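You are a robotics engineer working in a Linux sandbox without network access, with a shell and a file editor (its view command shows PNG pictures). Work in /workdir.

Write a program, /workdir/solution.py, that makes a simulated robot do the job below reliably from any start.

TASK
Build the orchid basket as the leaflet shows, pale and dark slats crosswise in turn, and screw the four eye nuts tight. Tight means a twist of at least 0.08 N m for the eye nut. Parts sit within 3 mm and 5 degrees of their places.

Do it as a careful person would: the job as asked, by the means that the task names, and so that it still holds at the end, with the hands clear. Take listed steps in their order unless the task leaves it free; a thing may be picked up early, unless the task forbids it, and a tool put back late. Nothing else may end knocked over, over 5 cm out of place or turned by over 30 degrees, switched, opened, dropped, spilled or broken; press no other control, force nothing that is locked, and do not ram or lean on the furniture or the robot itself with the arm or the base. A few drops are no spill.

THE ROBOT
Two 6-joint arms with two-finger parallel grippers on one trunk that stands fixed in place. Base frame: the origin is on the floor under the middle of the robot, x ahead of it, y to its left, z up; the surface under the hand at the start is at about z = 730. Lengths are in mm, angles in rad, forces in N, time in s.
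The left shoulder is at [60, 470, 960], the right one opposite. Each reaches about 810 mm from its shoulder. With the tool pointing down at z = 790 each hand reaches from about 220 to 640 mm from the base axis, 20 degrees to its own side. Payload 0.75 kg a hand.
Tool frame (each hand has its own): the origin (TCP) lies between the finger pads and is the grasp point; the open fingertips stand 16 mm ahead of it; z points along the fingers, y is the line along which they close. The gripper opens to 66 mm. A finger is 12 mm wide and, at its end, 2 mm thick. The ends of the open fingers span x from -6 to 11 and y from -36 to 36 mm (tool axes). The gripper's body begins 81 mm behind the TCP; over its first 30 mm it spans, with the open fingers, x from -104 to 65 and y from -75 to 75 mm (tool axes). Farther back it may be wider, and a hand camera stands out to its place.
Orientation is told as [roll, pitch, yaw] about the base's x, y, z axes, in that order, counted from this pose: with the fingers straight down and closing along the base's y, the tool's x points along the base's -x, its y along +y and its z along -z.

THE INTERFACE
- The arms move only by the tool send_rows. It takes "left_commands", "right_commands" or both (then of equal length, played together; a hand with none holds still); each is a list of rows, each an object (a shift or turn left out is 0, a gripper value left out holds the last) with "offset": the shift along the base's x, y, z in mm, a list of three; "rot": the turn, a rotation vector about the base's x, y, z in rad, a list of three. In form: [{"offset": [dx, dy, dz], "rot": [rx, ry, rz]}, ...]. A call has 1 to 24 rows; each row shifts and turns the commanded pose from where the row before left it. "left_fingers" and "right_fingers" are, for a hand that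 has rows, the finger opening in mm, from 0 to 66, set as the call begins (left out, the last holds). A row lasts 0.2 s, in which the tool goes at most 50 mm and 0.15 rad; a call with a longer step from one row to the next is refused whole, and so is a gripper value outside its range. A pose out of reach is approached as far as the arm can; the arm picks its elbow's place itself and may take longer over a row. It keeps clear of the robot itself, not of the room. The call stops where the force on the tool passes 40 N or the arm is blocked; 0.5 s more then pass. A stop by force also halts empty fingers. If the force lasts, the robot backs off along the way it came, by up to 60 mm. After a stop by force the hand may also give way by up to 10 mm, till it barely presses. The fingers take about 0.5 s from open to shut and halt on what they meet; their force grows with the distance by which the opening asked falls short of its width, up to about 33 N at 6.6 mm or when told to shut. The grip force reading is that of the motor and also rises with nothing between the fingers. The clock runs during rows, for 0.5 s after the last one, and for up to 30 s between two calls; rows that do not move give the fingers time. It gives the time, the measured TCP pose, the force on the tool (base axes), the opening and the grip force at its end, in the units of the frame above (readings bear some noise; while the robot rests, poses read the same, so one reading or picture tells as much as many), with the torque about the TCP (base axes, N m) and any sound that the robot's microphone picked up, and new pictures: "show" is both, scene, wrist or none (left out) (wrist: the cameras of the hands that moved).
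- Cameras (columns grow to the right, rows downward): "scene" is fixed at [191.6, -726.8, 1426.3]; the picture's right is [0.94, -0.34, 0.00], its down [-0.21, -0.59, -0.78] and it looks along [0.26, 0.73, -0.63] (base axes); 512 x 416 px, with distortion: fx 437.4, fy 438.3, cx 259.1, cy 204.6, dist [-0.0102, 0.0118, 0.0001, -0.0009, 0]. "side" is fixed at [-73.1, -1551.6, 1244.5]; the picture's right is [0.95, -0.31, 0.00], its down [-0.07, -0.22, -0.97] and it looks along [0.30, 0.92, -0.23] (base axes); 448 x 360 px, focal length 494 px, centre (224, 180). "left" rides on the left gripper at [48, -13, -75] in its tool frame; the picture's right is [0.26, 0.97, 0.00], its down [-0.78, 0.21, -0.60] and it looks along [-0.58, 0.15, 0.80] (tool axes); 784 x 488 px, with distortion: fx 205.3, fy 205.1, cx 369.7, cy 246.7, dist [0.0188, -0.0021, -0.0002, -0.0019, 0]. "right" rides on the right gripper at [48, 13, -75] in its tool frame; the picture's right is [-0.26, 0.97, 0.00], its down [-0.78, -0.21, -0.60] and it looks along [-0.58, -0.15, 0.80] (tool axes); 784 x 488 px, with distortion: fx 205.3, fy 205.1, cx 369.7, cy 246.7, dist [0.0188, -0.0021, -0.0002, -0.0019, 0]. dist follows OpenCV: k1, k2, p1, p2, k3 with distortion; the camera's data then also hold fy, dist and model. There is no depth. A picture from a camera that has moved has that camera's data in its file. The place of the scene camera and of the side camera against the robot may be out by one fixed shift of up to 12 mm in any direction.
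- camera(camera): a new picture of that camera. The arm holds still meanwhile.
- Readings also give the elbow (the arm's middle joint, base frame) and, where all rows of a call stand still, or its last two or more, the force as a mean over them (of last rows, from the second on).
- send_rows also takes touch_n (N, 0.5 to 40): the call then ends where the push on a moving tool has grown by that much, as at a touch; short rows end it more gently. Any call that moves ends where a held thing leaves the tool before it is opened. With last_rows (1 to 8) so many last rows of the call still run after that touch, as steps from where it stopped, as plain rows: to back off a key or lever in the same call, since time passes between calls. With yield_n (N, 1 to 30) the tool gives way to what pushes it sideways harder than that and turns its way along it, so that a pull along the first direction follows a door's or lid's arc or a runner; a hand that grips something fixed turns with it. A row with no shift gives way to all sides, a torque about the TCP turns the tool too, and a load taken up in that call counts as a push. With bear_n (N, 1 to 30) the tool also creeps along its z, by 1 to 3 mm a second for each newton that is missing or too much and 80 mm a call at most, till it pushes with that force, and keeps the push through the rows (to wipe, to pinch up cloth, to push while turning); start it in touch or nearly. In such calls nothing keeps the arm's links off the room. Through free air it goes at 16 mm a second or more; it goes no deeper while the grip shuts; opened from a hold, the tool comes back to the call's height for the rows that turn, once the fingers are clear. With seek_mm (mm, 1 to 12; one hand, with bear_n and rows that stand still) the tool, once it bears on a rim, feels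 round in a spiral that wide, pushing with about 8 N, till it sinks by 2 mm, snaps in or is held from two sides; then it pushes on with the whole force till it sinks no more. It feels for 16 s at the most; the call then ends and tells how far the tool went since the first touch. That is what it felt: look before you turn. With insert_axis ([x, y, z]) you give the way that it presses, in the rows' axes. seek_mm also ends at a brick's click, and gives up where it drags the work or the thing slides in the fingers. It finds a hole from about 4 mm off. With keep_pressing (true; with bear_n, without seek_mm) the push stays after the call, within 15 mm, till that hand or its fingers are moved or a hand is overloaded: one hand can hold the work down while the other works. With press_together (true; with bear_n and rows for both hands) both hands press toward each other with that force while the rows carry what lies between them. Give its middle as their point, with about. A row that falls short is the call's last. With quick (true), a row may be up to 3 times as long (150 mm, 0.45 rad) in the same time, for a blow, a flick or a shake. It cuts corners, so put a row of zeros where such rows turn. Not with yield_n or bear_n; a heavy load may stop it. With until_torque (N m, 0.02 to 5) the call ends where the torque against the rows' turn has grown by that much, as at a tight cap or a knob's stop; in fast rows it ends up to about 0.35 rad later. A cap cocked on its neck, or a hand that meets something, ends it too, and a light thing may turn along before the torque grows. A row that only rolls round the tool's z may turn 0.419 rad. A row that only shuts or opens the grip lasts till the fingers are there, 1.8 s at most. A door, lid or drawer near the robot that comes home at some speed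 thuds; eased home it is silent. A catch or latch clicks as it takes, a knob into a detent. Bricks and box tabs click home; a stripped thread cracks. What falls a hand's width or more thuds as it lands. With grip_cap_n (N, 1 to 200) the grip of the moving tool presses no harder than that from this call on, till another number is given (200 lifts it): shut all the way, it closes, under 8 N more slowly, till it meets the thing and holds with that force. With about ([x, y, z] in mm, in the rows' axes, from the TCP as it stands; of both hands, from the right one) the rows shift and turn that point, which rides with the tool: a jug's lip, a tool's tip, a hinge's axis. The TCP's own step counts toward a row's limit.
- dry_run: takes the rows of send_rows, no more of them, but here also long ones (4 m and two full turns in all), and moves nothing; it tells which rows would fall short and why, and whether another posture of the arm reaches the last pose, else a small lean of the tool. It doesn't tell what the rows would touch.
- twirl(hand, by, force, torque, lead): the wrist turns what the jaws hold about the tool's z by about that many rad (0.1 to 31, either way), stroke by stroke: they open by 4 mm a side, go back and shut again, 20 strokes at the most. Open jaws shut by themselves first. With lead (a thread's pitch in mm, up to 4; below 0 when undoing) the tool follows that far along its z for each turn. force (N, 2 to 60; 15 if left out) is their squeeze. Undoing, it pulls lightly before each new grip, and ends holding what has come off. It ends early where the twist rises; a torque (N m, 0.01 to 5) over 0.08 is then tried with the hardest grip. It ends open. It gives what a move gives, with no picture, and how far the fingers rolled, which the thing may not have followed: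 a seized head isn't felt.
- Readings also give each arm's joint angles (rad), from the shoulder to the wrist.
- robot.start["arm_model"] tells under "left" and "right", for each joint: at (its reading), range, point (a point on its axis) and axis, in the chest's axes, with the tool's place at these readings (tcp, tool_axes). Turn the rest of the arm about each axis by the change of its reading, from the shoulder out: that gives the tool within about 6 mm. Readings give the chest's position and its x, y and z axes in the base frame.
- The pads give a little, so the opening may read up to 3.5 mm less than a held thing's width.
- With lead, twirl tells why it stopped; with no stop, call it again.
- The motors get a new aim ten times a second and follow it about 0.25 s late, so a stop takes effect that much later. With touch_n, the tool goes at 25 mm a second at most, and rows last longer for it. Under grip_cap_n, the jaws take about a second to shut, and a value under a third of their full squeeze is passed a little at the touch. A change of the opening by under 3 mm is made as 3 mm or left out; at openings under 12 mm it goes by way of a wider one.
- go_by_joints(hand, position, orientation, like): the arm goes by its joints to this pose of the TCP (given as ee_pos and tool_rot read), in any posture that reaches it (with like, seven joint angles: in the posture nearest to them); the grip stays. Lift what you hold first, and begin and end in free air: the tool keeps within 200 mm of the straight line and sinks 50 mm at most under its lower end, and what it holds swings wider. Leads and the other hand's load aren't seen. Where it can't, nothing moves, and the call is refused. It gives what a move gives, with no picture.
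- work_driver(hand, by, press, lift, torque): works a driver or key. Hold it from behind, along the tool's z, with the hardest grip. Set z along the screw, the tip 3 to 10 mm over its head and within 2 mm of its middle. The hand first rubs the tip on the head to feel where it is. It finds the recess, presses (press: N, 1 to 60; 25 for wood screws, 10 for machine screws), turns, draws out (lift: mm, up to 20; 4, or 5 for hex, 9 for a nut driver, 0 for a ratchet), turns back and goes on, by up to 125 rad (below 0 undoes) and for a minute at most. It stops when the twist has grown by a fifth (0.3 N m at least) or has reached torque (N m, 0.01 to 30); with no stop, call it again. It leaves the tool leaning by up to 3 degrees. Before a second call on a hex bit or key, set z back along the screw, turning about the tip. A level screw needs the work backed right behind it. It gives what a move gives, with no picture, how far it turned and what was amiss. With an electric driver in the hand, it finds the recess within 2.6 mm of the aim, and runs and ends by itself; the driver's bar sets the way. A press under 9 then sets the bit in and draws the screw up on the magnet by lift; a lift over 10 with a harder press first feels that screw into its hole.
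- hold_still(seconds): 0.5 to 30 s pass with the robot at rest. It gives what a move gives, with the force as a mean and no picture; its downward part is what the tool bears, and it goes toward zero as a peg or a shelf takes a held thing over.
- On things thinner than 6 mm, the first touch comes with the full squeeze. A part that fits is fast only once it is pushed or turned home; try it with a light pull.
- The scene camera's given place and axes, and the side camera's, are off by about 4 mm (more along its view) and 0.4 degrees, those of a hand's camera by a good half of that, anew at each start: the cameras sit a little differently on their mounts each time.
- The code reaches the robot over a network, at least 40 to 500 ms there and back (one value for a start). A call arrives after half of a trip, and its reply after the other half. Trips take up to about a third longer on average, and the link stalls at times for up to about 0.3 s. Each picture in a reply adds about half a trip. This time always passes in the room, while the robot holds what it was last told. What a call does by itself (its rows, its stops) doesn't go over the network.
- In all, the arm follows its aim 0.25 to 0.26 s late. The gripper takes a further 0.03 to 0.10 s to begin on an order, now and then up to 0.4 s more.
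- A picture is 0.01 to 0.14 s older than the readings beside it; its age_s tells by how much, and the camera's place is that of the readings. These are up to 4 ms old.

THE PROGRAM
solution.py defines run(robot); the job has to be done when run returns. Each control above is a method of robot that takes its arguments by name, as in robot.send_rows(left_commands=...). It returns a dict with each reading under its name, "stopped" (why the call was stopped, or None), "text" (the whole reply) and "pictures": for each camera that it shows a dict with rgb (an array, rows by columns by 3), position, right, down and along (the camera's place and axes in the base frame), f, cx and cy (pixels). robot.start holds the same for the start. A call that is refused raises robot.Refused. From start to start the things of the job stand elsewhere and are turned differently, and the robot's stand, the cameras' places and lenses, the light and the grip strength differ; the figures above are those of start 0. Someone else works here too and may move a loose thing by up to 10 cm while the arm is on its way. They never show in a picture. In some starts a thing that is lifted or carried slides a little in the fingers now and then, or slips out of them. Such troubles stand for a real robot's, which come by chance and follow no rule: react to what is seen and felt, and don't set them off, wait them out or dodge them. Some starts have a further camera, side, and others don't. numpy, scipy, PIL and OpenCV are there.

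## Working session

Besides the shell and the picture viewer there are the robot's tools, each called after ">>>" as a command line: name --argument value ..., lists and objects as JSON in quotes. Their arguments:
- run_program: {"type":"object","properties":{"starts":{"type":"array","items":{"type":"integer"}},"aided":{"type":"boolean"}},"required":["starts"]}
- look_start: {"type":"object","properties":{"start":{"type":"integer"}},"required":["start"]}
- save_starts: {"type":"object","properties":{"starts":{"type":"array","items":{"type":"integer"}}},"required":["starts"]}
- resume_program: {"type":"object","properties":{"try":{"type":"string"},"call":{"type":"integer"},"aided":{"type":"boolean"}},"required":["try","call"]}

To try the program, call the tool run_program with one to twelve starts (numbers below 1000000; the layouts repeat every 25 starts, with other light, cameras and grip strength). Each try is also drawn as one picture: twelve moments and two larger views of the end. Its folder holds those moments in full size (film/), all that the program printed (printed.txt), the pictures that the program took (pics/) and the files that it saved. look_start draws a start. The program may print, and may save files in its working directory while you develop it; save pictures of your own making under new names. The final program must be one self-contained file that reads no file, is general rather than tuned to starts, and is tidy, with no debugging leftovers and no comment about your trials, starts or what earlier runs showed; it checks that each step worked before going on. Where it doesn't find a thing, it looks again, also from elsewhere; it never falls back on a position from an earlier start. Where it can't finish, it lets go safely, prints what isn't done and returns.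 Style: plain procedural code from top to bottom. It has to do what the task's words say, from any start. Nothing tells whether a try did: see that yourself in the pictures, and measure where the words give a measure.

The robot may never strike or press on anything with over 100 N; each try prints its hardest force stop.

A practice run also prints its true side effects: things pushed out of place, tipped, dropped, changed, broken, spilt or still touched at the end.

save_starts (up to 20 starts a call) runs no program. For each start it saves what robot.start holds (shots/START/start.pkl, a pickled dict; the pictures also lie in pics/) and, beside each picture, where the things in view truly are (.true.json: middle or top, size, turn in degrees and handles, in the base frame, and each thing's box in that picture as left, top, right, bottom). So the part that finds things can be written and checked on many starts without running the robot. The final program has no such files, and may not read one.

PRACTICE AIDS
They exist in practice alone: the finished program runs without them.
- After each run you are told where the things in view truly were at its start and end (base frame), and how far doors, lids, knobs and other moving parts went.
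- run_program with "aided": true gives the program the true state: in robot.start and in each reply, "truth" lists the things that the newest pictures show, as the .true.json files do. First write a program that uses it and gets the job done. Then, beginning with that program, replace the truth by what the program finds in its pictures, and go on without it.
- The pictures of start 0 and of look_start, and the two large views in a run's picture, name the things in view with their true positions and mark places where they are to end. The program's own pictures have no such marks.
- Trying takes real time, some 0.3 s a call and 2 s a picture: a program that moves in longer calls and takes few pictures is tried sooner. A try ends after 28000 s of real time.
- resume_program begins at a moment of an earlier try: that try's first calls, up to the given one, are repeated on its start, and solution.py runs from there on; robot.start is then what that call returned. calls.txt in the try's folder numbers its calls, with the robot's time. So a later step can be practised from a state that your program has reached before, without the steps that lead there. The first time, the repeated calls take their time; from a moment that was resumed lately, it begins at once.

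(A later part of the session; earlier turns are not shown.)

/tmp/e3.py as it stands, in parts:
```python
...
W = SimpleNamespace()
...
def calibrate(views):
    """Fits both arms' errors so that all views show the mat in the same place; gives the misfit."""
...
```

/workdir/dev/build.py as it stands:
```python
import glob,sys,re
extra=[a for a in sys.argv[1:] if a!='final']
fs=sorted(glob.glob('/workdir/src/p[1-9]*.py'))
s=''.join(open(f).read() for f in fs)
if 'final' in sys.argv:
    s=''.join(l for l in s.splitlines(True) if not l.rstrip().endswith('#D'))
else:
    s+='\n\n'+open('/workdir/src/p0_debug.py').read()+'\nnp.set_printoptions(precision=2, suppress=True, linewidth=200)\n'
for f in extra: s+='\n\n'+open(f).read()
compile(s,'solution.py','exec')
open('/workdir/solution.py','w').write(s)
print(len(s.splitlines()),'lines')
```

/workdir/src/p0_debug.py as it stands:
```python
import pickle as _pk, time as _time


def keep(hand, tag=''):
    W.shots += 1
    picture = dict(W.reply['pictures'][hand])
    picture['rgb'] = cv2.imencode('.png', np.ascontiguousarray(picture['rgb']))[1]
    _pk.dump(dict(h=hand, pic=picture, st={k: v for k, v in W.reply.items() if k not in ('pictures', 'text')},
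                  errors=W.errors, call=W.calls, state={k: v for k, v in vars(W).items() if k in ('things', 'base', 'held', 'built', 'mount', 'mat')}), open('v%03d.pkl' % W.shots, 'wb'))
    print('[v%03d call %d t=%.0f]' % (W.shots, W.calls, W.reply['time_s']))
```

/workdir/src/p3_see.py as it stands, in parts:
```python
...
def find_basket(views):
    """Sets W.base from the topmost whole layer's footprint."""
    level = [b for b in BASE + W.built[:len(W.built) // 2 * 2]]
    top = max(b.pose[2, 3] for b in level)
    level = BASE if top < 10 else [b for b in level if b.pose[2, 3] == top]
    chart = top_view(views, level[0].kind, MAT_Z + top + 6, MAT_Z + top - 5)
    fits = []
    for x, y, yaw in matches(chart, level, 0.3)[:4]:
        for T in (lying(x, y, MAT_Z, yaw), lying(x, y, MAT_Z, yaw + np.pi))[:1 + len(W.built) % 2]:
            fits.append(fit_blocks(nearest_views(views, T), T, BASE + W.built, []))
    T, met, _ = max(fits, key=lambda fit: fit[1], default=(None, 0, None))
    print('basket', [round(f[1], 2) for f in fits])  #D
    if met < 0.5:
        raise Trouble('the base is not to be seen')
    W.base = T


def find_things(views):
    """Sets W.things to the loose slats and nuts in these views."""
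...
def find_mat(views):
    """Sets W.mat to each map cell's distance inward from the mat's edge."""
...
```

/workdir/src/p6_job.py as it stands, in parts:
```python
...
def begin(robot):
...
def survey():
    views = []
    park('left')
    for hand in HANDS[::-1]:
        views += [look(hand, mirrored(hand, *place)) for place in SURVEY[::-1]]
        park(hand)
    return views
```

```bash
cd /workdir; cat runs/013_start9/printed.txt | cut -c1-900
```

```text
  go right [-0.91 -0.41  2.25 -0.03  1.3  -0.21] [ -3. -21.   6.  -3.  -5.  -3.] [  3.83 -25.36   7.14  -3.42   0.89   1.69] [-1.49  2.24  3.6 ]
  go left [-0.75  0.21  1.75  0.01  1.2  -0.79] [-3.    6.41  6.    3.   -5.   -3.  ] [ -1.8  -10.25   5.2    1.81  -4.18  -3.64] [-0.56  0.05  2.64]
PROBE [300.  50. 757.] [-1.  0.  0.] [ 0.  0. -1.] (-10, 0, 0) left hand would fall short: row 8, 9, 10, 11, 12, 13, 14, 15, 16, 17, 18, 19, 20, 21, 22, 23, 24 (row 8: the arm would meet the robot's body; short by 10.0 mm and 0.0 rad; no clear posture reaches the last pose from here)
PROBE [300.  50. 800.] [-1.  0.  0.] [ 0.  0. -1.] (-10, 0, 0) left hand would fall short: row 12, 13, 14, 15, 16, 17, 18, 19, 20, 21, 22, 23, 24 (row 12: the arm would meet the robot's body; short by 7.0 mm and 0.0 rad; no clear posture reaches the last pose from here)
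PROBE [300.  50. 870.] [-1.  0.  0.] [ 0.  0. -1.] (-10, 0, 0) every row is in reach
PROBE [300.  50. 940.] [-1.  0.  0.] [ 0.  0. -1.] (-10, 0, 0) every row is in reach
PROBE [300. 250. 757.] [-1.  0.  0.] [ 0.  0. -1.] (-10, 0, 0) left hand would fall short: row 8, 9, 10, 11, 12, 13, 14, 15, 16, 17, 18, 19, 20, 21, 22, 23, 24 (row 8: the arm would meet the robot's body; short by 10.0 mm and 0.0 rad; no clear posture reaches the last pose from here)
PROBE [300. 250. 800.] [-1.  0.  0.] [ 0.  0. -1.] (-10, 0, 0) left hand would fall short: row 12, 13, 14, 15, 16, 17, 18, 19, 20, 21, 22, 23, 24 (row 12: the arm would meet the robot's body; short by 7.0 mm and 0.0 rad; no clear posture reaches the last pose from here)
PROBE [300. 250. 870.] [-1.  0.  0.] [ 0.  0. -1.] (-10, 0, 0) every row is in reach
PROBE [300. 250. 940.] [-1.  0.  0.] [ 0.  0. -1.] (-10, 0, 0) every row is in reach
PROBE [300. 200. 757.] [-0.  1.  0.] [ 0.  0. -1.] (-10, 0, 0) left hand would fall short: row 6, 7, 8, 9, 10, 11, 12, 13, 14, 15, 16, 17, 18, 19, 20, 21, 22, 23, 24 (row 6: the arm would meet the robot's body; short by 4.0 mm and 0.0 rad; no clear posture reaches the last pose from here)
PROBE [300. 200. 870.] [-0.  1.  0.] [ 0.  0. -1.] (-10, 0, 0) every row is in reach
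PROBE [380. 200. 765.] [-0.47 -0.32 -0.82] [ 0.68  0.46 -0.57] (-10, 0, 0) left hand would fall short: row 8, 9, 10, 11, 12, 13, 14, 15, 16, 17, 18, 19, 20, 21, 22, 23, 24 (row 8: the arm would meet the robot's body; short by 7.0 mm and 0.0 rad; no clear posture reaches the last pose from here)
PROBE [300. 400. 757.] [-1.  0.  0.] [ 0.  0. -1.] (-10, 0, 0) left hand would fall short: row 8, 9, 10, 11, 12, 13, 14, 15, 16, 17, 18, 19, 20, 21, 22, 23, 24 (row 8: the arm would meet the robot's body; short by 10.0 mm and 0.0 rad; no clear posture reaches the last pose from here)
PROBE [300. 400. 870.] [-1.  0.  0.] [ 0.  0. -1.] (-10, 0, 0) left hand would fall short: row 14, 15, 16, 17, 18, 19, 20, 21, 22, 23, 24 (row 14: the arm would meet the robot's body; short by 10.0 mm and 0.0 rad; no clear posture reaches the last pose from here)
[-0.88  0.58  1.46  0.01  1.11  1.43]
  go left [-0.88  0.5   1.38  0.01  1.27  1.43] [-3. 21. -6.  3.  5.  3.] [-0.13 -0.17 -2.99  0.78  5.76  2.54] [-0.09  0.26  0.93]
[v001 call 7 t=21]
   truth 0 {'name': 'basket base', 'centre': [440.0, 30.0, 798.0], 'size': [180.0, 160.0, 119.0], 'yaw': -90.0, 'tilt': 0, 'foot_top_z': [739.0, 858.0]}
base [ 0.82  0.4  -0.09  0.53  1.28  0.32] 0.9770642201834863
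  settle [ 0.09  1.26 -0.94] [ 2.94  1.97 -0.04 -3.08  3.59  7.11]
  settle [ 0.67 -0.44 -0.24] [ 0.17  3.39 -5.17  0.82  2.83 -5.29]
(array([1. , 2.2, 6.1]), array([0.07, 0.24, 0.05]), 4.2, 33.0)
  go left [-0.88  0.52  1.42  0.01  1.21  1.43] [ -2.24 -21.    -6.    -1.94   5.     3.  ] [-1.33 -0.13  1.23 -0.81  1.73  3.57] [-1.06  0.08 -0.28]
[v002 call 14 t=30]
   truth lifted {'name': 'basket base', 'centre': [438.0, 30.0, 838.0], 'size': [180.0, 160.0, 119.0], 'yaw': -90.0, 'tilt': 1, 'foot_top_z': [777.0, 899.0]}
(array([ 2.8, -3.8, -5.6]), array([0.05, 0.1 , 0.04]), 4.2, 32.6) [-0.69 -0.8   0.28  2.9  -0.41  4.61]
base [ 1.14  0.88 -1.1  17.76  1.56  0.17] 0.8406593406593407
[-0.99  0.09  2.27  0.01  0.79 -0.25]
  go left [-0.99 -0.01  2.23  0.01  0.94 -0.25] [ -3.   -21.     6.    -1.45  -5.    -3.  ] [ 1.9  -5.96  3.69 -4.61 -3.74  7.91] [-0.22  0.06  0.88]
[v003 call 15 t=35]
   truth carried {'name': 'basket base', 'centre': [291.0, 297.0, 837.0], 'size': [180.0, 160.0, 119.0], 'yaw': 0.0, 'tilt': 1, 'foot_top_z': [775.0, 898.0]}
(array([ 6.6, -8.7, -3.5]), array([ 0.18,  0.19, -0.07]), 4.2, 33.0) [ 0.21 -0.11 -0.88  4.79 -5.19  3.23]
base [ 1.38  1.27 -1.17 13.06 -2.71  3.28] 0.7914438502673797
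  go left [-0.99  0.09  2.27  0.01  0.79 -0.25] [-3.  21.   6.   2.9 -5.  -3. ] [-4.16 -0.66 -1.09 -1.16 -3.74 -3.22] [-0.44 -1.82  0.42]
(array([-2.1, -0.9,  8.7]), array([ 0.14, -0.33,  0.01]), 4.5, 33.1) [-0.97 -1.61 -0.42  1.89 -5.19  0.12]
  go left [-0.99 -0.07  2.18  0.01  1.05 -0.25] [  1.53 -21.    -6.     3.     5.    -0.49] [-2.37 -4.07 -0.6   3.59  5.72 -1.84] [-0.46  0.57  1.36]
[v004 call 18 t=42]
   truth put {'name': 'basket base', 'centre': [292.0, 297.0, 804.0], 'size': [180.0, 160.0, 119.0], 'yaw': 2.0, 'tilt': 5, 'foot_top_z': [736.0, 872.0]}
base [-5.03 -1.9   0.01 -0.27  0.31 66.76] 0.45622119815668205
STOP 19 stopped in row 21 (left hand): the force on the tool passed its limit at 55 N (the readings are from after the stop); the commanded pose is now the measured one
  go left [ 0.89 -0.4   2.25  0.01  1.3   0.15] [  3.   -21.     6.    -0.62   5.     3.  ] [-349.73 -238.85  170.79  -53.23   45.7   -35.56] [  6.99 -99.4   -2.53]
```

View /workdir/runs/013_start9/film.png

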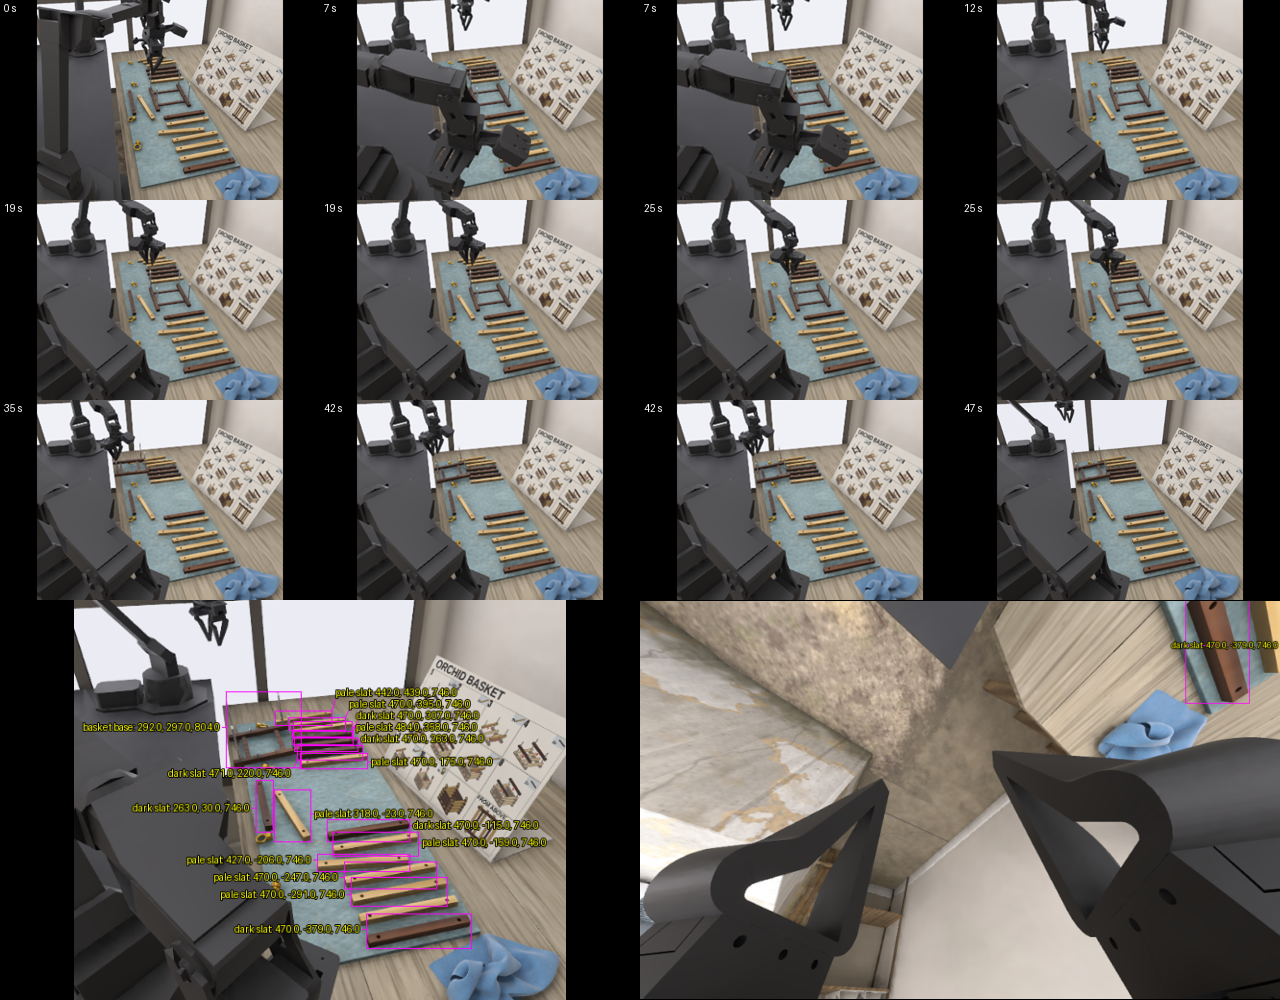

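```bash
cd /workdir; sed -i 's/^PARKED = .*/PARKED = (270, 440, 980, 0.0, 0.0)/' src/p6_job.py; cat > dev/e6.py <<'EOF'
def run(robot):
    begin(robot); views=survey(); print('misfit',calibrate(views)); _pk.dump(W.errors,open('err.pkl','wb'))
    find_mat(views); find_basket(views); find_things(views)
    print([sum(t.kind==k for t in W.things) for k in('pale','dark','nut')])
    _pk.dump({k:getattr(W,k) for k in('errors','cast','base','things','mat')},open('state.pkl','wb'))
EOF
sed -i 's/if met < 0.5:/if met < 0.62:/' src/p3_see.py; python3 dev/build.py dev/e6.py
```

```text
780 lines
```

>>> run_program --starts '[1,2,4,5,6,7,8,10,11,12,13,14]'

```text
start 1: the program ran to its end; ended at 73 s after 23 calls; force stops 0; side effects: none; picture: runs/014_start1/film.png
truly, at the start (base frame, mm): basket base middle [540.0, 80.0, 798.0], turned -90.0 degrees; pale slat middle [570.0, 225.0, 746.0], turned 0.0 degrees; pale slat middle [570.0, -153.0, 746.0], turned 0.0 degrees; pale slat middle [570.0, 401.0, 746.0], turned 0.0 degrees; pale slat middle [419.0, 124.0, 746.0], turned -98.0 degrees; dark slat middle [570.0, -65.0, 746.0], turned 0.0 degrees; dark slat middle [570.0, 357.0, 746.0], turned 0.0 degrees; pale slat middle [570.0, -109.0, 746.0], turned 0.0 degrees; pale slat middle [570.0, 445.0, 746.0], turned 0.0 degrees; dark slat middle [349.0, -40.0, 746.0], turned 94.0 degrees; dark slat middle [570.0, 313.0, 746.0], turned 0.0 degrees; pale slat middle [570.0, -241.0, 746.0], turned 0.0 degrees; pale slat middle [570.0, 489.0, 746.0], turned 0.0 degrees; dark slat middle [561.0, 195.0, 746.0], turned 179.0 degrees; dark slat middle [570.0, -329.0, 746.0], turned 0.0 degrees; pale slat middle [570.0, -197.0, 746.0], turned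 0.0 degrees
truly, at the end (base frame, mm): basket base middle [540.0, 80.0, 798.0], turned -90.0 degrees; pale slat middle [570.0, 225.0, 746.0], turned 0.0 degrees; pale slat middle [570.0, -153.0, 746.0], turned 0.0 degrees; pale slat middle [570.0, 401.0, 746.0], turned 0.0 degrees; pale slat middle [419.0, 124.0, 746.0], turned -98.0 degrees; dark slat middle [570.0, -65.0, 746.0], turned 0.0 degrees; dark slat middle [570.0, 357.0, 746.0], turned 0.0 degrees; pale slat middle [570.0, -109.0, 746.0], turned 0.0 degrees; pale slat middle [570.0, 445.0, 746.0], turned 0.0 degrees; dark slat middle [349.0, -40.0, 746.0], turned 94.0 degrees; dark slat middle [570.0, 313.0, 746.0], turned 0.0 degrees; pale slat middle [570.0, -241.0, 746.0], turned 0.0 degrees; pale slat middle [570.0, 489.0, 746.0], turned 0.0 degrees; dark slat middle [561.0, 195.0, 746.0], turned 179.0 degrees; dark slat middle [570.0, -329.0, 746.0], turned 0.0 degrees; pale slat middle [570.0, -197.0, 746.0], turned 0.0 degrees

[v007 call 12 t=36]
  go right [ 0.14 -0.46  2.28  0.    1.32  0.14] [ -3.  -21.    6.    0.2   5.   -3. ] [ 4.13 -0.29 -3.89 -1.36 -4.72  4.47] [1.9 0.9 1.2]
  go left [-0.94  0.3   1.41 -0.09  1.49 -1.03] [-3. 21. -6. -3.  5. -3.] [-0.68  4.14 -3.6  -2.57  1.03  0.58] [-0.2 -1.1 -0.7]
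[v008 call 14 t=42]
  go left [-0.88  0.53  1.14 -0.    1.32  0.02] [ 3. 21. -6.  3. -5.  3.] [-1.24  2.7  -5.88  3.03  3.13 -6.92] [ 0.4 -0.6  0.4]
[v009 call 15 t=47]
  go left [-0.66  0.38  1.41  0.12  1.07 -0.4 ] [  3. -21.   6.   3.  -5.  -3.] [-3.7   1.86 -7.28  5.86  5.57 -5.74] [ 0.2 -1.2  1.4]
[v010 call 16 t=50]
  go left [-0.51  0.14  1.69 -0.1   1.27  1.22] [  3. -21.   6.  -3.   5.   3.] [-3.01 -2.67 -2.87  1.32 -0.27 -8.87] [ 0.2 -1.2  1.9]
[v011 call 18 t=56]
  go left [-0.22  0.22  1.87 -0.34  1.09 -1.35] [ 3. 21.  6. -3. -5. -3.] [-3.32  5.15 -2.62  0.13 -0.01 -4.4 ] [ 0.1 -1.3 -1.3]
[v012 call 20 t=64]
  go left [-0.21  0.19  1.79  0.12  0.93 -0.47] [  3.   -18.96  -6.     3.    -5.     3.  ] [-5.66  1.16 -6.72  0.73  8.27 -8.28] [ 0.1 -2.3  1.3]
[v013 call 21 t=69]
  go left [-0.18 -0.22  2.15  0.    1.21 -0.18] [  3. -21.   6.  -3.   5.   3.] [-3.6  -9.75 -5.06 -2.13  9.34 -5.86] [-0.6 -1.3  4.1]
[v014 call 22 t=72]
  go left [-0.14 -0.46  2.28  0.    1.32 -0.14] [  3.   -21.     6.    -0.87   5.     3.  ] [-3.56 -6.32 -5.36 -0.98  4.46 -5.32] [ 0.3 -1.   2.9]
cal 2156 1.3487559481625981
cal 605 0.30264414840769605
cal 491 0.3369045819337203
cal 2727 0.21849801969847765
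misfit 0.21849801969847765
basket [np.float64(0.97), np.float64(0.48), np.float64(0.41), np.float64(0.57)]
pale [ 569.32 -242.4   745.43] -0.1 0.84
pale [ 569.22 -286.26  745.48] -0.0 0.94
pale [569.98 223.74 745.82] -0.1 0.94
pale [419.13 123.04 745.95] 82.1 0.92
pale [ 569.38 -198.44  745.41] -0.2 0.89
pale [ 569.47 -110.46  745.97] -0.1 0.89
pale [ 569.42 -154.43  745.89] -0.2 0.86
pale [570.67 443.2  745.71] -0.2 0.88
pale [570.54 399.4  745.67] -0.1 0.99
pale [570.66 486.84 745.8 ] -0.2 0.87
dark [570.36 311.53 745.63] -0.2 0.93
dark [570.46 355.61 745.71] -0.1 0.96
dark [ 569.28 -330.35  745.4 ] -0.1 0.99
dark [560.97 193.76 745.8 ] 178.9 0.87
dark [348.92 -40.74 745.95] 93.8 0.97
dark [569.65 -66.7  745.88] -0.3 0.94
nut [ 345.35 -166.06  749.59] [ 0.95  0.21 -0.23] 0.88 0.42358094
nut [351.38 241.62 749.33] [ 0.97 -0.02 -0.23] 0.89 0.39555454
nut [ 367.8  -212.75  749.58] [ 0.89 -0.39 -0.23] 0.88 0.40791878
nut [445.96 423.09 749.2 ] [-0.94  0.25 -0.23] 0.88 0.3938587
[10, 6, 4]

start 2: the program ran to its end; ended at 73 s after 23 calls; force stops 0; side effects: none; picture: runs/014_start2/film.png
truly, at the start (base frame, mm): basket base middle [490.0, 30.0, 798.0], turned -90.0 degrees; pale slat middle [520.0, 175.0, 746.0], turned 0.0 degrees; pale slat middle [520.0, -203.0, 746.0], turned 0.0 degrees; pale slat middle [520.0, 351.0, 746.0], turned 0.0 degrees; pale slat middle [357.0, 30.0, 746.0], turned -90.0 degrees; dark slat middle [520.0, -115.0, 746.0], turned 0.0 degrees; dark slat middle [520.0, 307.0, 746.0], turned 0.0 degrees; pale slat middle [520.0, -159.0, 746.0], turned 0.0 degrees; pale slat middle [520.0, 395.0, 746.0], turned 0.0 degrees; dark slat middle [313.0, 30.0, 746.0], turned -90.0 degrees; dark slat middle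 [520.0, 263.0, 746.0], turned 0.0 degrees; pale slat middle [520.0, -291.0, 746.0], turned 0.0 degrees; pale slat middle [520.0, 439.0, 746.0], turned 0.0 degrees; dark slat middle [520.0, 219.0, 746.0], turned 0.0 degrees; dark slat middle [520.0, -379.0, 746.0], turned 0.0 degrees; pale slat middle [520.0, -247.0, 746.0], turned 0.0 degrees
truly, at the end (base frame, mm): basket base middle [490.0, 30.0, 798.0], turned -90.0 degrees; pale slat middle [520.0, 175.0, 746.0], turned 0.0 degrees; pale slat middle [520.0, -203.0, 746.0], turned 0.0 degrees; pale slat middle [520.0, 351.0, 746.0], turned 0.0 degrees; pale slat middle [357.0, 30.0, 746.0], turned -90.0 degrees; dark slat middle [520.0, -115.0, 746.0], turned 0.0 degrees; dark slat middle [520.0, 307.0, 746.0], turned 0.0 degrees; pale slat middle [520.0, -159.0, 746.0], turned 0.0 degrees; pale slat middle [520.0, 395.0, 746.0], turned 0.0 degrees; dark slat middle [313.0, 30.0, 746.0], turned -90.0 degrees; dark slat middle [520.0, 263.0, 746.0], turned 0.0 degrees; pale slat middle [520.0, -291.0, 746.0], turned 0.0 degrees; pale slat middle [520.0, 439.0, 746.0], turned 0.0 degrees; dark slat middle [520.0, 219.0, 746.0], turned 0.0 degrees; dark slat middle [520.0, -379.0, 746.0], turned 0.0 degrees; pale slat middle [520.0, -247.0, 746.0], turned 0.0 degrees
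 [-0.7  0.5  2.1]
[v007 call 12 t=36]
  go right [ 0.14 -0.46  2.28  0.    1.32  0.14] [ -3. -21.   6.   3.   5.  -3.] [ 5.02 -6.43 -4.95  2.61  7.97  2.38] [-0.6  1.5  2.8]
  go left [-0.94  0.3   1.41 -0.09  1.49 -1.03] [-3. 21. -6. -3.  5. -3.] [-2.77  1.24 -4.53  1.93  6.48 -3.19] [-0.8 -0.3  0.8]
[v008 call 14 t=42]
  go left [-0.88  0.53  1.14 -0.    1.32  0.02] [ 3. 21. -6.  3. -5.  3.] [ -2.31   3.77 -12.     2.44   1.18  -3.9 ] [ 1.  -2.4  1.9]
[v009 call 15 t=46]
  go left [-0.66  0.38  1.41  0.12  1.07 -0.4 ] [  3. -21.   6.   3.  -5.  -3.] [ -2.48   4.14 -10.14   2.8    2.8   -4.97] [ 1.2 -1.9  1.3]
[v010 call 16 t=50]
  go left [-0.51  0.14  1.69 -0.1   1.27  1.22] [  3. -21.   6.  -3.   5.   3.] [-2.48  0.14 -4.74  1.93  2.82 -3.47] [ 0.3 -0.9  1.3]
[v011 call 18 t=56]
  go left [-0.22  0.22  1.87 -0.34  1.09 -1.35] [ 3. 21.  6. -3. -5. -3.] [ -2.94   8.47 -10.46   1.23   0.82  -3.96] [ 2.4 -1.5 -0.6]
[v012 call 20 t=64]
  go left [-0.21  0.19  1.79  0.12  0.93 -0.47] [  3. -21.  -6.   3.  -5.   3.] [-3.    0.48 -7.2   5.04 -2.24 -6.2 ] [ 2.6 -1.1  2.3]
[v013 call 21 t=68]
  go left [-0.18 -0.22  2.15  0.    1.21 -0.18] [  3. -21.   6.  -3.   5.   3.] [-4.06 -3.87 -2.62  2.7   3.92 -7.  ] [-0.1 -0.6  1.8]
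[v014 call 22 t=71]
  go left [-0.14 -0.46  2.28  0.    1.32 -0.14] [  3. -21.   6.  -3.   5.   3.] [-15.02  -5.62  -4.13   3.51   1.19 -17.89] [ 0.4 -2.6  2.4]
cal 2053 1.2657593586610374
cal 703 0.30479376670598135
cal 651 0.26776747760109965
cal 3064 0.18040655884334633
misfit 0.18040655884334633
basket [np.float64(0.97), np.float64(0.52), np.float64(0.43), np.float64(0.52)]
pale [ 523.09 -284.01  746.11] 0.6 0.95
pale [ 523.49 -327.95  746.05] 0.6 0.86
pale [ 522.76 -240.08  746.02] 0.6 0.79
pale [ 522.35 -196.19  746.16] 0.7 0.87
pale [ 521.79 -152.42  745.95] 0.6 0.83
pale [356.72  34.41 745.92] 90.7 0.84
pale [515.82 357.15 746.35] 0.7 0.82
pale [517.78 181.17 746.15] 0.6 0.89
pale [515.11 401.25 746.28] 0.7 0.99
pale [514.54 445.39 746.26] 0.8 0.92
dark [ 524.04 -372.22  745.81] 0.6 0.96
dark [516.76 269.19 746.09] 0.7 0.99
dark [517.23 225.19 746.13] 0.7 1.0
dark [516.21 313.12 746.21] 0.7 0.85
dark [312.82  33.97 745.79] 90.7 1.0
dark [ 521.19 -108.58  745.95] 0.5 0.95
nut [342.75 149.38 749.34] [-0.46  0.86 -0.23] 0.86 0.42953572
nut [ 366.13 -297.4   749.29] [-0.93  0.27 -0.23] 0.9 0.38161728
nut [343.26 342.91 749.32] [ 0.93 -0.3  -0.23] 0.87 0.3916472
nut [ 356.72 -203.55  749.31] [ 0.56  0.79 -0.23] 0.88 0.40969506
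[10, 6, 4]

start 4: the program ran to its end; ended at 77 s after 23 calls; force stops 0; side effects: none; picture: runs/014_start4/film.png
truly, at the start (base frame, mm): basket base middle [390.0, 30.0, 798.0], turned -90.0 degrees; pale slat middle [247.0, 182.0, 746.0], turned 6.0 degrees; pale slat middle [383.0, -196.0, 746.0], turned 2.0 degrees; pale slat middle [420.0, 351.0, 746.0], turned 0.0 degrees; pale slat middle [257.0, 30.0, 746.0], turned -90.0 degrees; dark slat middle [420.0, -115.0, 746.0], turned 0.0 degrees; dark slat middle [478.0, 310.0, 746.0], turned -173.0 degrees; pale slat middle [420.0, -159.0, 746.0], turned 0.0 degrees; pale slat middle [420.0, 395.0, 746.0], turned 0.0 degrees; dark slat middle [220.0, -90.0, 746.0], turned 91.0 degrees; dark slat middle [420.0, 263.0, 746.0], turned 0.0 degrees; pale slat middle [420.0, -291.0, 746.0], turned 0.0 degrees; pale slat middle [420.0, 439.0, 746.0], turned 0.0 degrees; dark slat middle [420.0, 219.0, 746.0], turned 0.0 degrees; dark slat middle [420.0, -379.0, 746.0], turned 0.0 degrees; pale slat middle [420.0, -247.0, 746.0], turned 0.0 degrees
truly, at the end (base frame, mm): basket base middle [390.0, 30.0, 798.0], turned -90.0 degrees; pale slat middle [247.0, 182.0, 746.0], turned 6.0 degrees; pale slat middle [383.0, -196.0, 746.0], turned 2.0 degrees; pale slat middle [420.0, 351.0, 746.0], turned 0.0 degrees; pale slat middle [257.0, 30.0, 746.0], turned -90.0 degrees; dark slat middle [420.0, -115.0, 746.0], turned 0.0 degrees; dark slat middle [478.0, 310.0, 746.0], turned -173.0 degrees; pale slat middle [420.0, -159.0, 746.0], turned 0.0 degrees; pale slat middle [420.0, 395.0, 746.0], turned 0.0 degrees; dark slat middle [220.0, -90.0, 746.0], turned 91.0 degrees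; dark slat middle [420.0, 263.0, 746.0], turned 0.0 degrees; pale slat middle [420.0, -291.0, 746.0], turned 0.0 degrees; pale slat middle [420.0, 439.0, 746.0], turned 0.0 degrees; dark slat middle [420.0, 219.0, 746.0], turned 0.0 degrees; dark slat middle [420.0, -379.0, 746.0], turned 0.0 degrees; pale slat middle [420.0, -247.0, 746.0], turned 0.0 degrees
[ 1.7 -0.1  1.6]
[v007 call 12 t=38]
  go right [ 0.14 -0.46  2.28  0.    1.32  0.14] [ -3. -21.   6.   3.   5.  -3.] [-4.49 -3.26 -3.8   1.07 -0.15 -6.76] [ 1.1 -0.6  1.8]
  go left [-0.94  0.3   1.41 -0.09  1.49 -1.03] [-3. 21. -6. -3.  5. -3.] [-1.47  5.27 -8.59  2.91  6.19 -0.98] [ 0.5 -0.8  0.2]
[v008 call 14 t=45]
  go left [-0.88  0.53  1.14 -0.    1.32  0.02] [ 3. 21. -6.  3. -5.  3.] [-2.3   2.56 -6.79  3.56  2.16 -4.15] [ 0.3 -1.2  0.8]
[v009 call 15 t=49]
  go left [-0.66  0.38  1.41  0.12  1.07 -0.4 ] [  3. -21.   6.   3.  -5.  -3.] [ -2.4    1.77 -12.95   0.92   9.54  -1.56] [ 0.6 -1.7  3.1]
[v010 call 16 t=52]
  go left [-0.51  0.14  1.69 -0.1   1.27  1.22] [  3. -21.   6.  -3.   5.   3.] [-2.1  -7.36 -2.96 -0.67  4.16 -4.85] [-0.6 -0.8  3.8]
[v011 call 18 t=59]
  go left [-0.22  0.22  1.87 -0.34  1.09 -1.35] [ 3. 21.  6. -3. -5. -3.] [-2.63  6.66 -9.7   1.91  3.85 -4.28] [ 1.7 -1.2 -0.1]
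[v012 call 20 t=68]
  go left [-0.21  0.19  1.79  0.12  0.93 -0.47] [  3. -21.  -6.   3.  -5.   3.] [-4.02 -6.03 -5.95  5.73  1.22 -9.96] [ 1.7 -1.2  4.6]
[v013 call 21 t=72]
  go left [-0.18 -0.22  2.15  0.    1.21 -0.18] [  3. -21.   6.  -3.   5.   3.] [ -4.98  -9.15  -0.66   6.05   1.76 -14.1 ] [-0.2 -0.2  2.7]
[v014 call 22 t=75]
  go left [-0.14 -0.46  2.28  0.    1.32 -0.14] [  3. -21.   6.  -3.   5.   3.] [ -9.7   -8.01  -3.43  -0.45   1.25 -12.58] [ 0.2 -2.2  2.7]
cal 2230 1.2039852699208553
cal 530 0.35801702159249793
cal 373 0.3686134954486693
cal 2013 0.23110904533997434
misfit 0.23110904533997434
basket [np.float64(0.97), np.float64(0.5), np.float64(0.56), np.float64(0.6)]
pale [ 417.38 -249.94  745.8 ] -0.4 0.73
pale [ 416.81 -293.71  745.84] -0.5 0.94
pale [423.22 435.87 746.3 ] -0.2 0.92
pale [ 416.61 -337.78  745.87] -0.4 0.87
pale [ 418.13 -162.75  746.01] -0.7 0.85
pale [257.03  27.94 745.81] 89.5 0.98
pale [422.45 347.66 746.36] -0.4 0.64
pale [422.76 391.57 746.43] -0.3 0.88
pale [ 381.01 -198.86  745.83] 1.5 0.8
pale [248.06 179.84 745.94] 5.4 0.78
dark [421.83 259.39 746.22] -0.4 0.98
dark [480.23 306.05 746.59] 6.1 0.79
dark [421.43 215.36 746.28] -0.4 1.0
dark [ 415.86 -381.45  745.63] -0.3 0.89
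dark [219.32 -91.54 745.91] 90.3 1.0
dark [ 418.5  -118.48  745.95] -0.6 0.92
nut [ 234.55 -327.84  748.96] [ 0.16 -0.96 -0.24] 0.82 0.37610823
nut [ 270.28 -122.1   748.88] [-0.39 -0.9  -0.22] 0.89 0.38384363
nut [283.39 336.77 749.32] [ 0.66  0.71 -0.24] 0.69 0.401098
nut [445.61 182.32 749.52] [-0.26 -0.94 -0.23] 0.88 0.40750203
[10, 6, 4]

start 5: the program ran to its end; ended at 77 s after 23 calls; force stops 0; side effects: none; picture: runs/014_start5/film.png
truly, at the start (base frame, mm): basket base middle [540.0, 30.0, 798.0], turned -90.0 degrees; pale slat middle [570.0, 175.0, 746.0], turned 0.0 degrees; pale slat middle [585.0, -200.0, 746.0], turned -175.0 degrees; pale slat middle [570.0, 351.0, 746.0], turned 0.0 degrees; pale slat middle [377.0, 104.0, 746.0], turned 80.0 degrees; dark slat middle [570.0, -115.0, 746.0], turned 0.0 degrees; dark slat middle [570.0, 307.0, 746.0], turned 0.0 degrees; pale slat middle [570.0, -159.0, 746.0], turned 0.0 degrees; pale slat middle [570.0, 395.0, 746.0], turned 0.0 degrees; dark slat middle [350.0, -204.0, 746.0], turned -67.0 degrees; dark slat middle [570.0, 263.0, 746.0], turned 0.0 degrees; pale slat middle [570.0, -291.0, 746.0], turned 0.0 degrees; pale slat middle [417.0, 408.0, 746.0], turned -100.0 degrees; dark slat middle [570.0, 219.0, 746.0], turned 0.0 degrees; dark slat middle [570.0, -379.0, 746.0], turned 0.0 degrees; pale slat middle [570.0, -247.0, 746.0], turned 0.0 degrees
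truly, at the end (base frame, mm): basket base middle [540.0, 30.0, 798.0], turned -90.0 degrees; pale slat middle [570.0, 175.0, 746.0], turned 0.0 degrees; pale slat middle [585.0, -200.0, 746.0], turned -175.0 degrees; pale slat middle [570.0, 351.0, 746.0], turned 0.0 degrees; pale slat middle [377.0, 104.0, 746.0], turned 80.0 degrees; dark slat middle [570.0, -115.0, 746.0], turned 0.0 degrees; dark slat middle [570.0, 307.0, 746.0], turned 0.0 degrees; pale slat middle [570.0, -159.0, 746.0], turned 0.0 degrees; pale slat middle [570.0, 395.0, 746.0], turned 0.0 degrees; dark slat middle [350.0, -204.0, 746.0], turned -67.0 degrees; dark slat middle [570.0, 263.0, 746.0], turned 0.0 degrees; pale slat middle [570.0, -291.0, 746.0], turned 0.0 degrees; pale slat middle [417.0, 408.0, 746.0], turned -100.0 degrees; dark slat middle [570.0, 219.0, 746.0], turned 0.0 degrees; dark slat middle [570.0, -379.0, 746.0], turned 0.0 degrees; pale slat middle [570.0, -247.0, 746.0], turned 0.0 degrees
3.66 -5.9 ] [ 1.6 -2.3  0.9]
[v007 call 12 t=38]
  go right [ 0.14 -0.46  2.28  0.    1.32  0.14] [ -3. -21.   6.   3.   5.  -3.] [-9.28  2.36 -8.26 -0.82 -0.05 -9.08] [ 2.6 -1.8  1.9]
  go left [-0.94  0.3   1.41 -0.09  1.49 -1.03] [-3. 21. -6. -3.  5. -3.] [ 0.39  0.49 -2.21 -3.53  1.65  1.52] [-0.3 -0.5  0.5]
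[v008 call 14 t=45]
  go left [-0.88  0.53  1.14 -0.    1.32  0.02] [ 3. 21. -6.  3. -5.  3.] [ 1.4  -3.01 -1.7   0.12 -1.3  -1.63] [1.  0.  2.2]
[v009 call 15 t=50]
  go left [-0.66  0.38  1.41  0.12  1.07 -0.4 ] [  3. -21.   6.   3.  -5.  -3.] [-2.93  0.58 -6.91  1.4   8.06 -3.75] [-0.5 -1.1  1.7]
[v010 call 16 t=53]
  go left [-0.51  0.14  1.69 -0.1   1.27  1.22] [  3. -21.   6.  -3.   5.   3.] [-1.31 -1.28 -5.31 -1.42  2.11 -6.48] [ 0.5 -1.2  2.1]
[v011 call 18 t=59]
  go left [-0.22  0.22  1.87 -0.34  1.09 -1.35] [ 3. 21.  6. -3. -5. -3.] [-0.79  5.13 -7.42  2.31  5.34 -3.45] [ 1.  -0.3 -0.1]
[v012 call 20 t=68]
  go left [-0.21  0.19  1.79  0.12  0.93 -0.47] [  3.   -18.96  -6.     3.    -5.     3.  ] [ -2.3    2.31 -10.36   3.25   6.25  -9.16] [ 1.9 -0.8  2.1]
[v013 call 21 t=72]
  go left [-0.18 -0.22  2.15  0.    1.21 -0.18] [  3. -21.   6.  -3.   5.   3.] [-2.63 -4.97 -4.04  1.    4.09 -4.97] [ 0.3 -0.6  2.5]
[v014 call 22 t=75]
  go left [-0.14 -0.46  2.28  0.    1.32 -0.14] [  3. -21.   6.  -3.   5.   3.] [ 2.28 -7.15  0.06 -3.37  1.59  3.13] [-0.5 -0.1  1.5]
cal 2013 1.3595012583867656
cal 714 0.36537126928679076
cal 529 0.29549630502485474
cal 2892 0.21371424508257053
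misfit 0.21371424508257053
basket [np.float64(0.97), np.float64(0.49), np.float64(0.41), np.float64(0.53)]
pale [369.71 108.24 745.99] 80.3 0.9
pale [559.83 356.97 746.01] 0.6 0.89
pale [559.27 400.92 745.89] 0.5 0.93
pale [ 565.79 -284.62  746.26] 0.6 0.9
pale [406.44 412.36 745.95] 80.5 0.9
pale [ 566.06 -328.44  746.33] 0.5 0.9
pale [561.65 181.19 745.82] 0.5 0.8
pale [ 565.34 -240.6   746.29] 0.5 0.78
pale [ 564.63 -153.05  746.13] 0.4 0.82
pale [ 579.9  -193.64  746.33] 5.5 0.91
dark [ 345.27 -199.72  745.76] 113.2 0.93
dark [ 566.49 -372.74  746.06] 0.6 0.97
dark [560.9  269.05 745.61] 0.5 0.99
dark [560.29 312.82 745.77] 0.5 0.86
dark [561.32 225.   745.56] 0.5 0.98
dark [ 564.22 -109.03  746.08] 0.4 0.94
nut [371.05 -40.57 749.08] [ 0.65 -0.73 -0.23] 0.88 0.3762445
nut [ 412.42 -327.05  749.47] [-0.52 -0.82 -0.24] 0.77 0.36318555
nut [436.12 253.63 749.22] [ 0.33  0.91 -0.25] 0.83 0.36575475
nut [645.13 153.39 749.53] [ 0.81 -0.52 -0.28] 0.67 0.369404
[10, 6, 4]

start 6: the program ran to its end; ended at 71 s after 23 calls; force stops 0; side effects: none; picture: runs/014_start6/film.png
truly, at the start (base frame, mm): basket base middle [440.0, 80.0, 798.0], turned -90.0 degrees; pale slat middle [504.0, 217.0, 746.0], turned -14.0 degrees; pale slat middle [470.0, -153.0, 746.0], turned 0.0 degrees; pale slat middle [470.0, 401.0, 746.0], turned 0.0 degrees; pale slat middle [307.0, 80.0, 746.0], turned -90.0 degrees; dark slat middle [470.0, -65.0, 746.0], turned 0.0 degrees; dark slat middle [470.0, 357.0, 746.0], turned 0.0 degrees; pale slat middle [470.0, -109.0, 746.0], turned 0.0 degrees; pale slat middle [470.0, 445.0, 746.0], turned 0.0 degrees; dark slat middle [263.0, 80.0, 746.0], turned -90.0 degrees; dark slat middle [452.0, 314.0,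 746.0], turned -173.0 degrees; pale slat middle [470.0, -241.0, 746.0], turned 0.0 degrees; pale slat middle [470.0, 489.0, 746.0], turned 0.0 degrees; dark slat middle [470.0, 269.0, 746.0], turned 0.0 degrees; dark slat middle [470.0, -329.0, 746.0], turned 0.0 degrees; pale slat middle [470.0, -197.0, 746.0], turned 0.0 degrees
truly, at the end (base frame, mm): basket base middle [440.0, 80.0, 798.0], turned -90.0 degrees; pale slat middle [504.0, 217.0, 746.0], turned -14.0 degrees; pale slat middle [470.0, -153.0, 746.0], turned 0.0 degrees; pale slat middle [470.0, 401.0, 746.0], turned 0.0 degrees; pale slat middle [307.0, 80.0, 746.0], turned -90.0 degrees; dark slat middle [470.0, -65.0, 746.0], turned 0.0 degrees; dark slat middle [470.0, 357.0, 746.0], turned 0.0 degrees; pale slat middle [470.0, -109.0, 746.0], turned 0.0 degrees; pale slat middle [470.0, 445.0, 746.0], turned 0.0 degrees; dark slat middle [263.0, 80.0, 746.0], turned -90.0 degrees; dark slat middle [452.0, 314.0, 746.0], turned -173.0 degrees; pale slat middle [470.0, -241.0, 746.0], turned 0.0 degrees; pale slat middle [470.0, 489.0, 746.0], turned 0.0 degrees; dark slat middle [470.0, 269.0, 746.0], turned 0.0 degrees; dark slat middle [470.0, -329.0, 746.0], turned 0.0 degrees; pale slat middle [470.0, -197.0, 746.0], turned 0.0 degrees
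-4.11] [ 0.9 -0.2  1. ]
[v007 call 12 t=35]
  go right [ 0.14 -0.46  2.28  0.    1.32  0.14] [ -3. -21.   6.   1.   5.  -3.] [ 2.92 -6.48  1.3   0.74 -4.01 -1.28] [0.2 0.8 1. ]
  go left [-0.94  0.3   1.41 -0.09  1.49 -1.03] [-3. 21. -6. -3.  5. -3.] [-3.73  3.82 -4.27  0.83  3.83 -6.8 ] [-1.  -1.1 -0.4]
[v008 call 14 t=41]
  go left [-0.88  0.53  1.14 -0.    1.32  0.02] [ 3. 21. -6.  3. -5.  3.] [  0.1   10.47 -18.67   0.61   8.19  -4.03] [ 1.8 -1.9  0.3]
[v009 call 15 t=45]
  go left [-0.66  0.38  1.41  0.12  1.07 -0.4 ] [  3. -21.   6.   3.  -5.  -3.] [ -0.24   0.46 -11.98   3.12   7.46  -5.26] [ 1.6 -0.6  3.6]
[v010 call 16 t=48]
  go left [-0.51  0.14  1.69 -0.1   1.27  1.22] [  3. -21.   6.  -3.   5.   3.] [ 0.27 -8.54 -1.21 -1.21 -0.82 -4.28] [ 0.3 -0.3  3.8]
[v011 call 18 t=55]
  go left [-0.22  0.22  1.87 -0.34  1.09 -1.35] [ 3. 21.  6. -3. -5. -3.] [-3.16 10.47 -9.5   0.18  5.46 -8.54] [ 1.  -1.6 -1.5]
[v012 call 20 t=63]
  go left [-0.21  0.19  1.79  0.12  0.93 -0.47] [  3. -21.  -6.   3.  -5.   3.] [-2.21 -5.64 -3.99  6.73  3.7  -6.15] [0.8 0.  3.7]
[v013 call 21 t=67]
  go left [-0.18 -0.22  2.15  0.    1.21 -0.18] [  3. -21.   6.  -3.   5.   3.] [-7.18 -9.01 -0.44 -0.07 -0.75 -8.14] [-0.1 -2.   2.6]
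[v014 call 22 t=70]
  go left [-0.14 -0.46  2.28  0.    1.32 -0.14] [  3.   -21.     6.    -2.93   5.     3.  ] [-6.78 -8.51 -5.11 -3.27  1.01 -5.95] [ 0.7 -2.2  3.3]
cal 2206 1.2338337810491442
cal 660 0.2643019110610772
cal 680 0.2870893389051331
cal 2606 0.19258472130201443
misfit 0.19258472130201443
basket [np.float64(0.94), np.float64(0.44), np.float64(0.44), np.float64(0.51)]
pale [308.    80.99 745.97] 90.2 0.84
pale [469.31 446.76 745.76] -0.0 0.91
pale [ 471.72 -195.74  745.53] 0.2 0.85
pale [ 471.84 -239.7   745.54] 0.3 0.75
pale [469.52 402.78 745.74] 0.1 0.93
pale [ 471.49 -151.75  745.79] 0.2 0.83
pale [ 471.25 -107.75  745.89] 0.2 0.86
pale [ 471.97 -283.61  745.69] 0.2 0.98
pale [504.28 219.01 745.39] 166.0 0.79
pale [469.41 490.66 745.72] -0.0 0.8
dark [452.   315.6  745.71] 7.7 0.81
dark [469.68 358.64 745.71] 0.1 0.87
dark [263.71  80.7  746.05] 90.3 0.94
dark [470.04 270.87 745.42] 0.2 0.95
dark [ 472.09 -327.72  745.56] 0.3 0.93
dark [471.26 -63.69 745.45] 0.2 0.97
nut [ 237.76 -153.36  749.56] [ 0.92 -0.3  -0.24] 0.79 0.39945388
nut [ 261.58 -277.63  749.66] [ 0.87  0.43 -0.23] 0.88 0.4090508
nut [325.1  292.54 749.49] [-0.65  0.72 -0.23] 0.9 0.39230123
nut [327.58 379.43 749.3 ] [ 0.38  0.89 -0.25] 0.69 0.38283223
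[10, 6, 4]

start 7: the program ran to its end; ended at 77 s after 23 calls; force stops 0; side effects: none; picture: runs/014_start7/film.png
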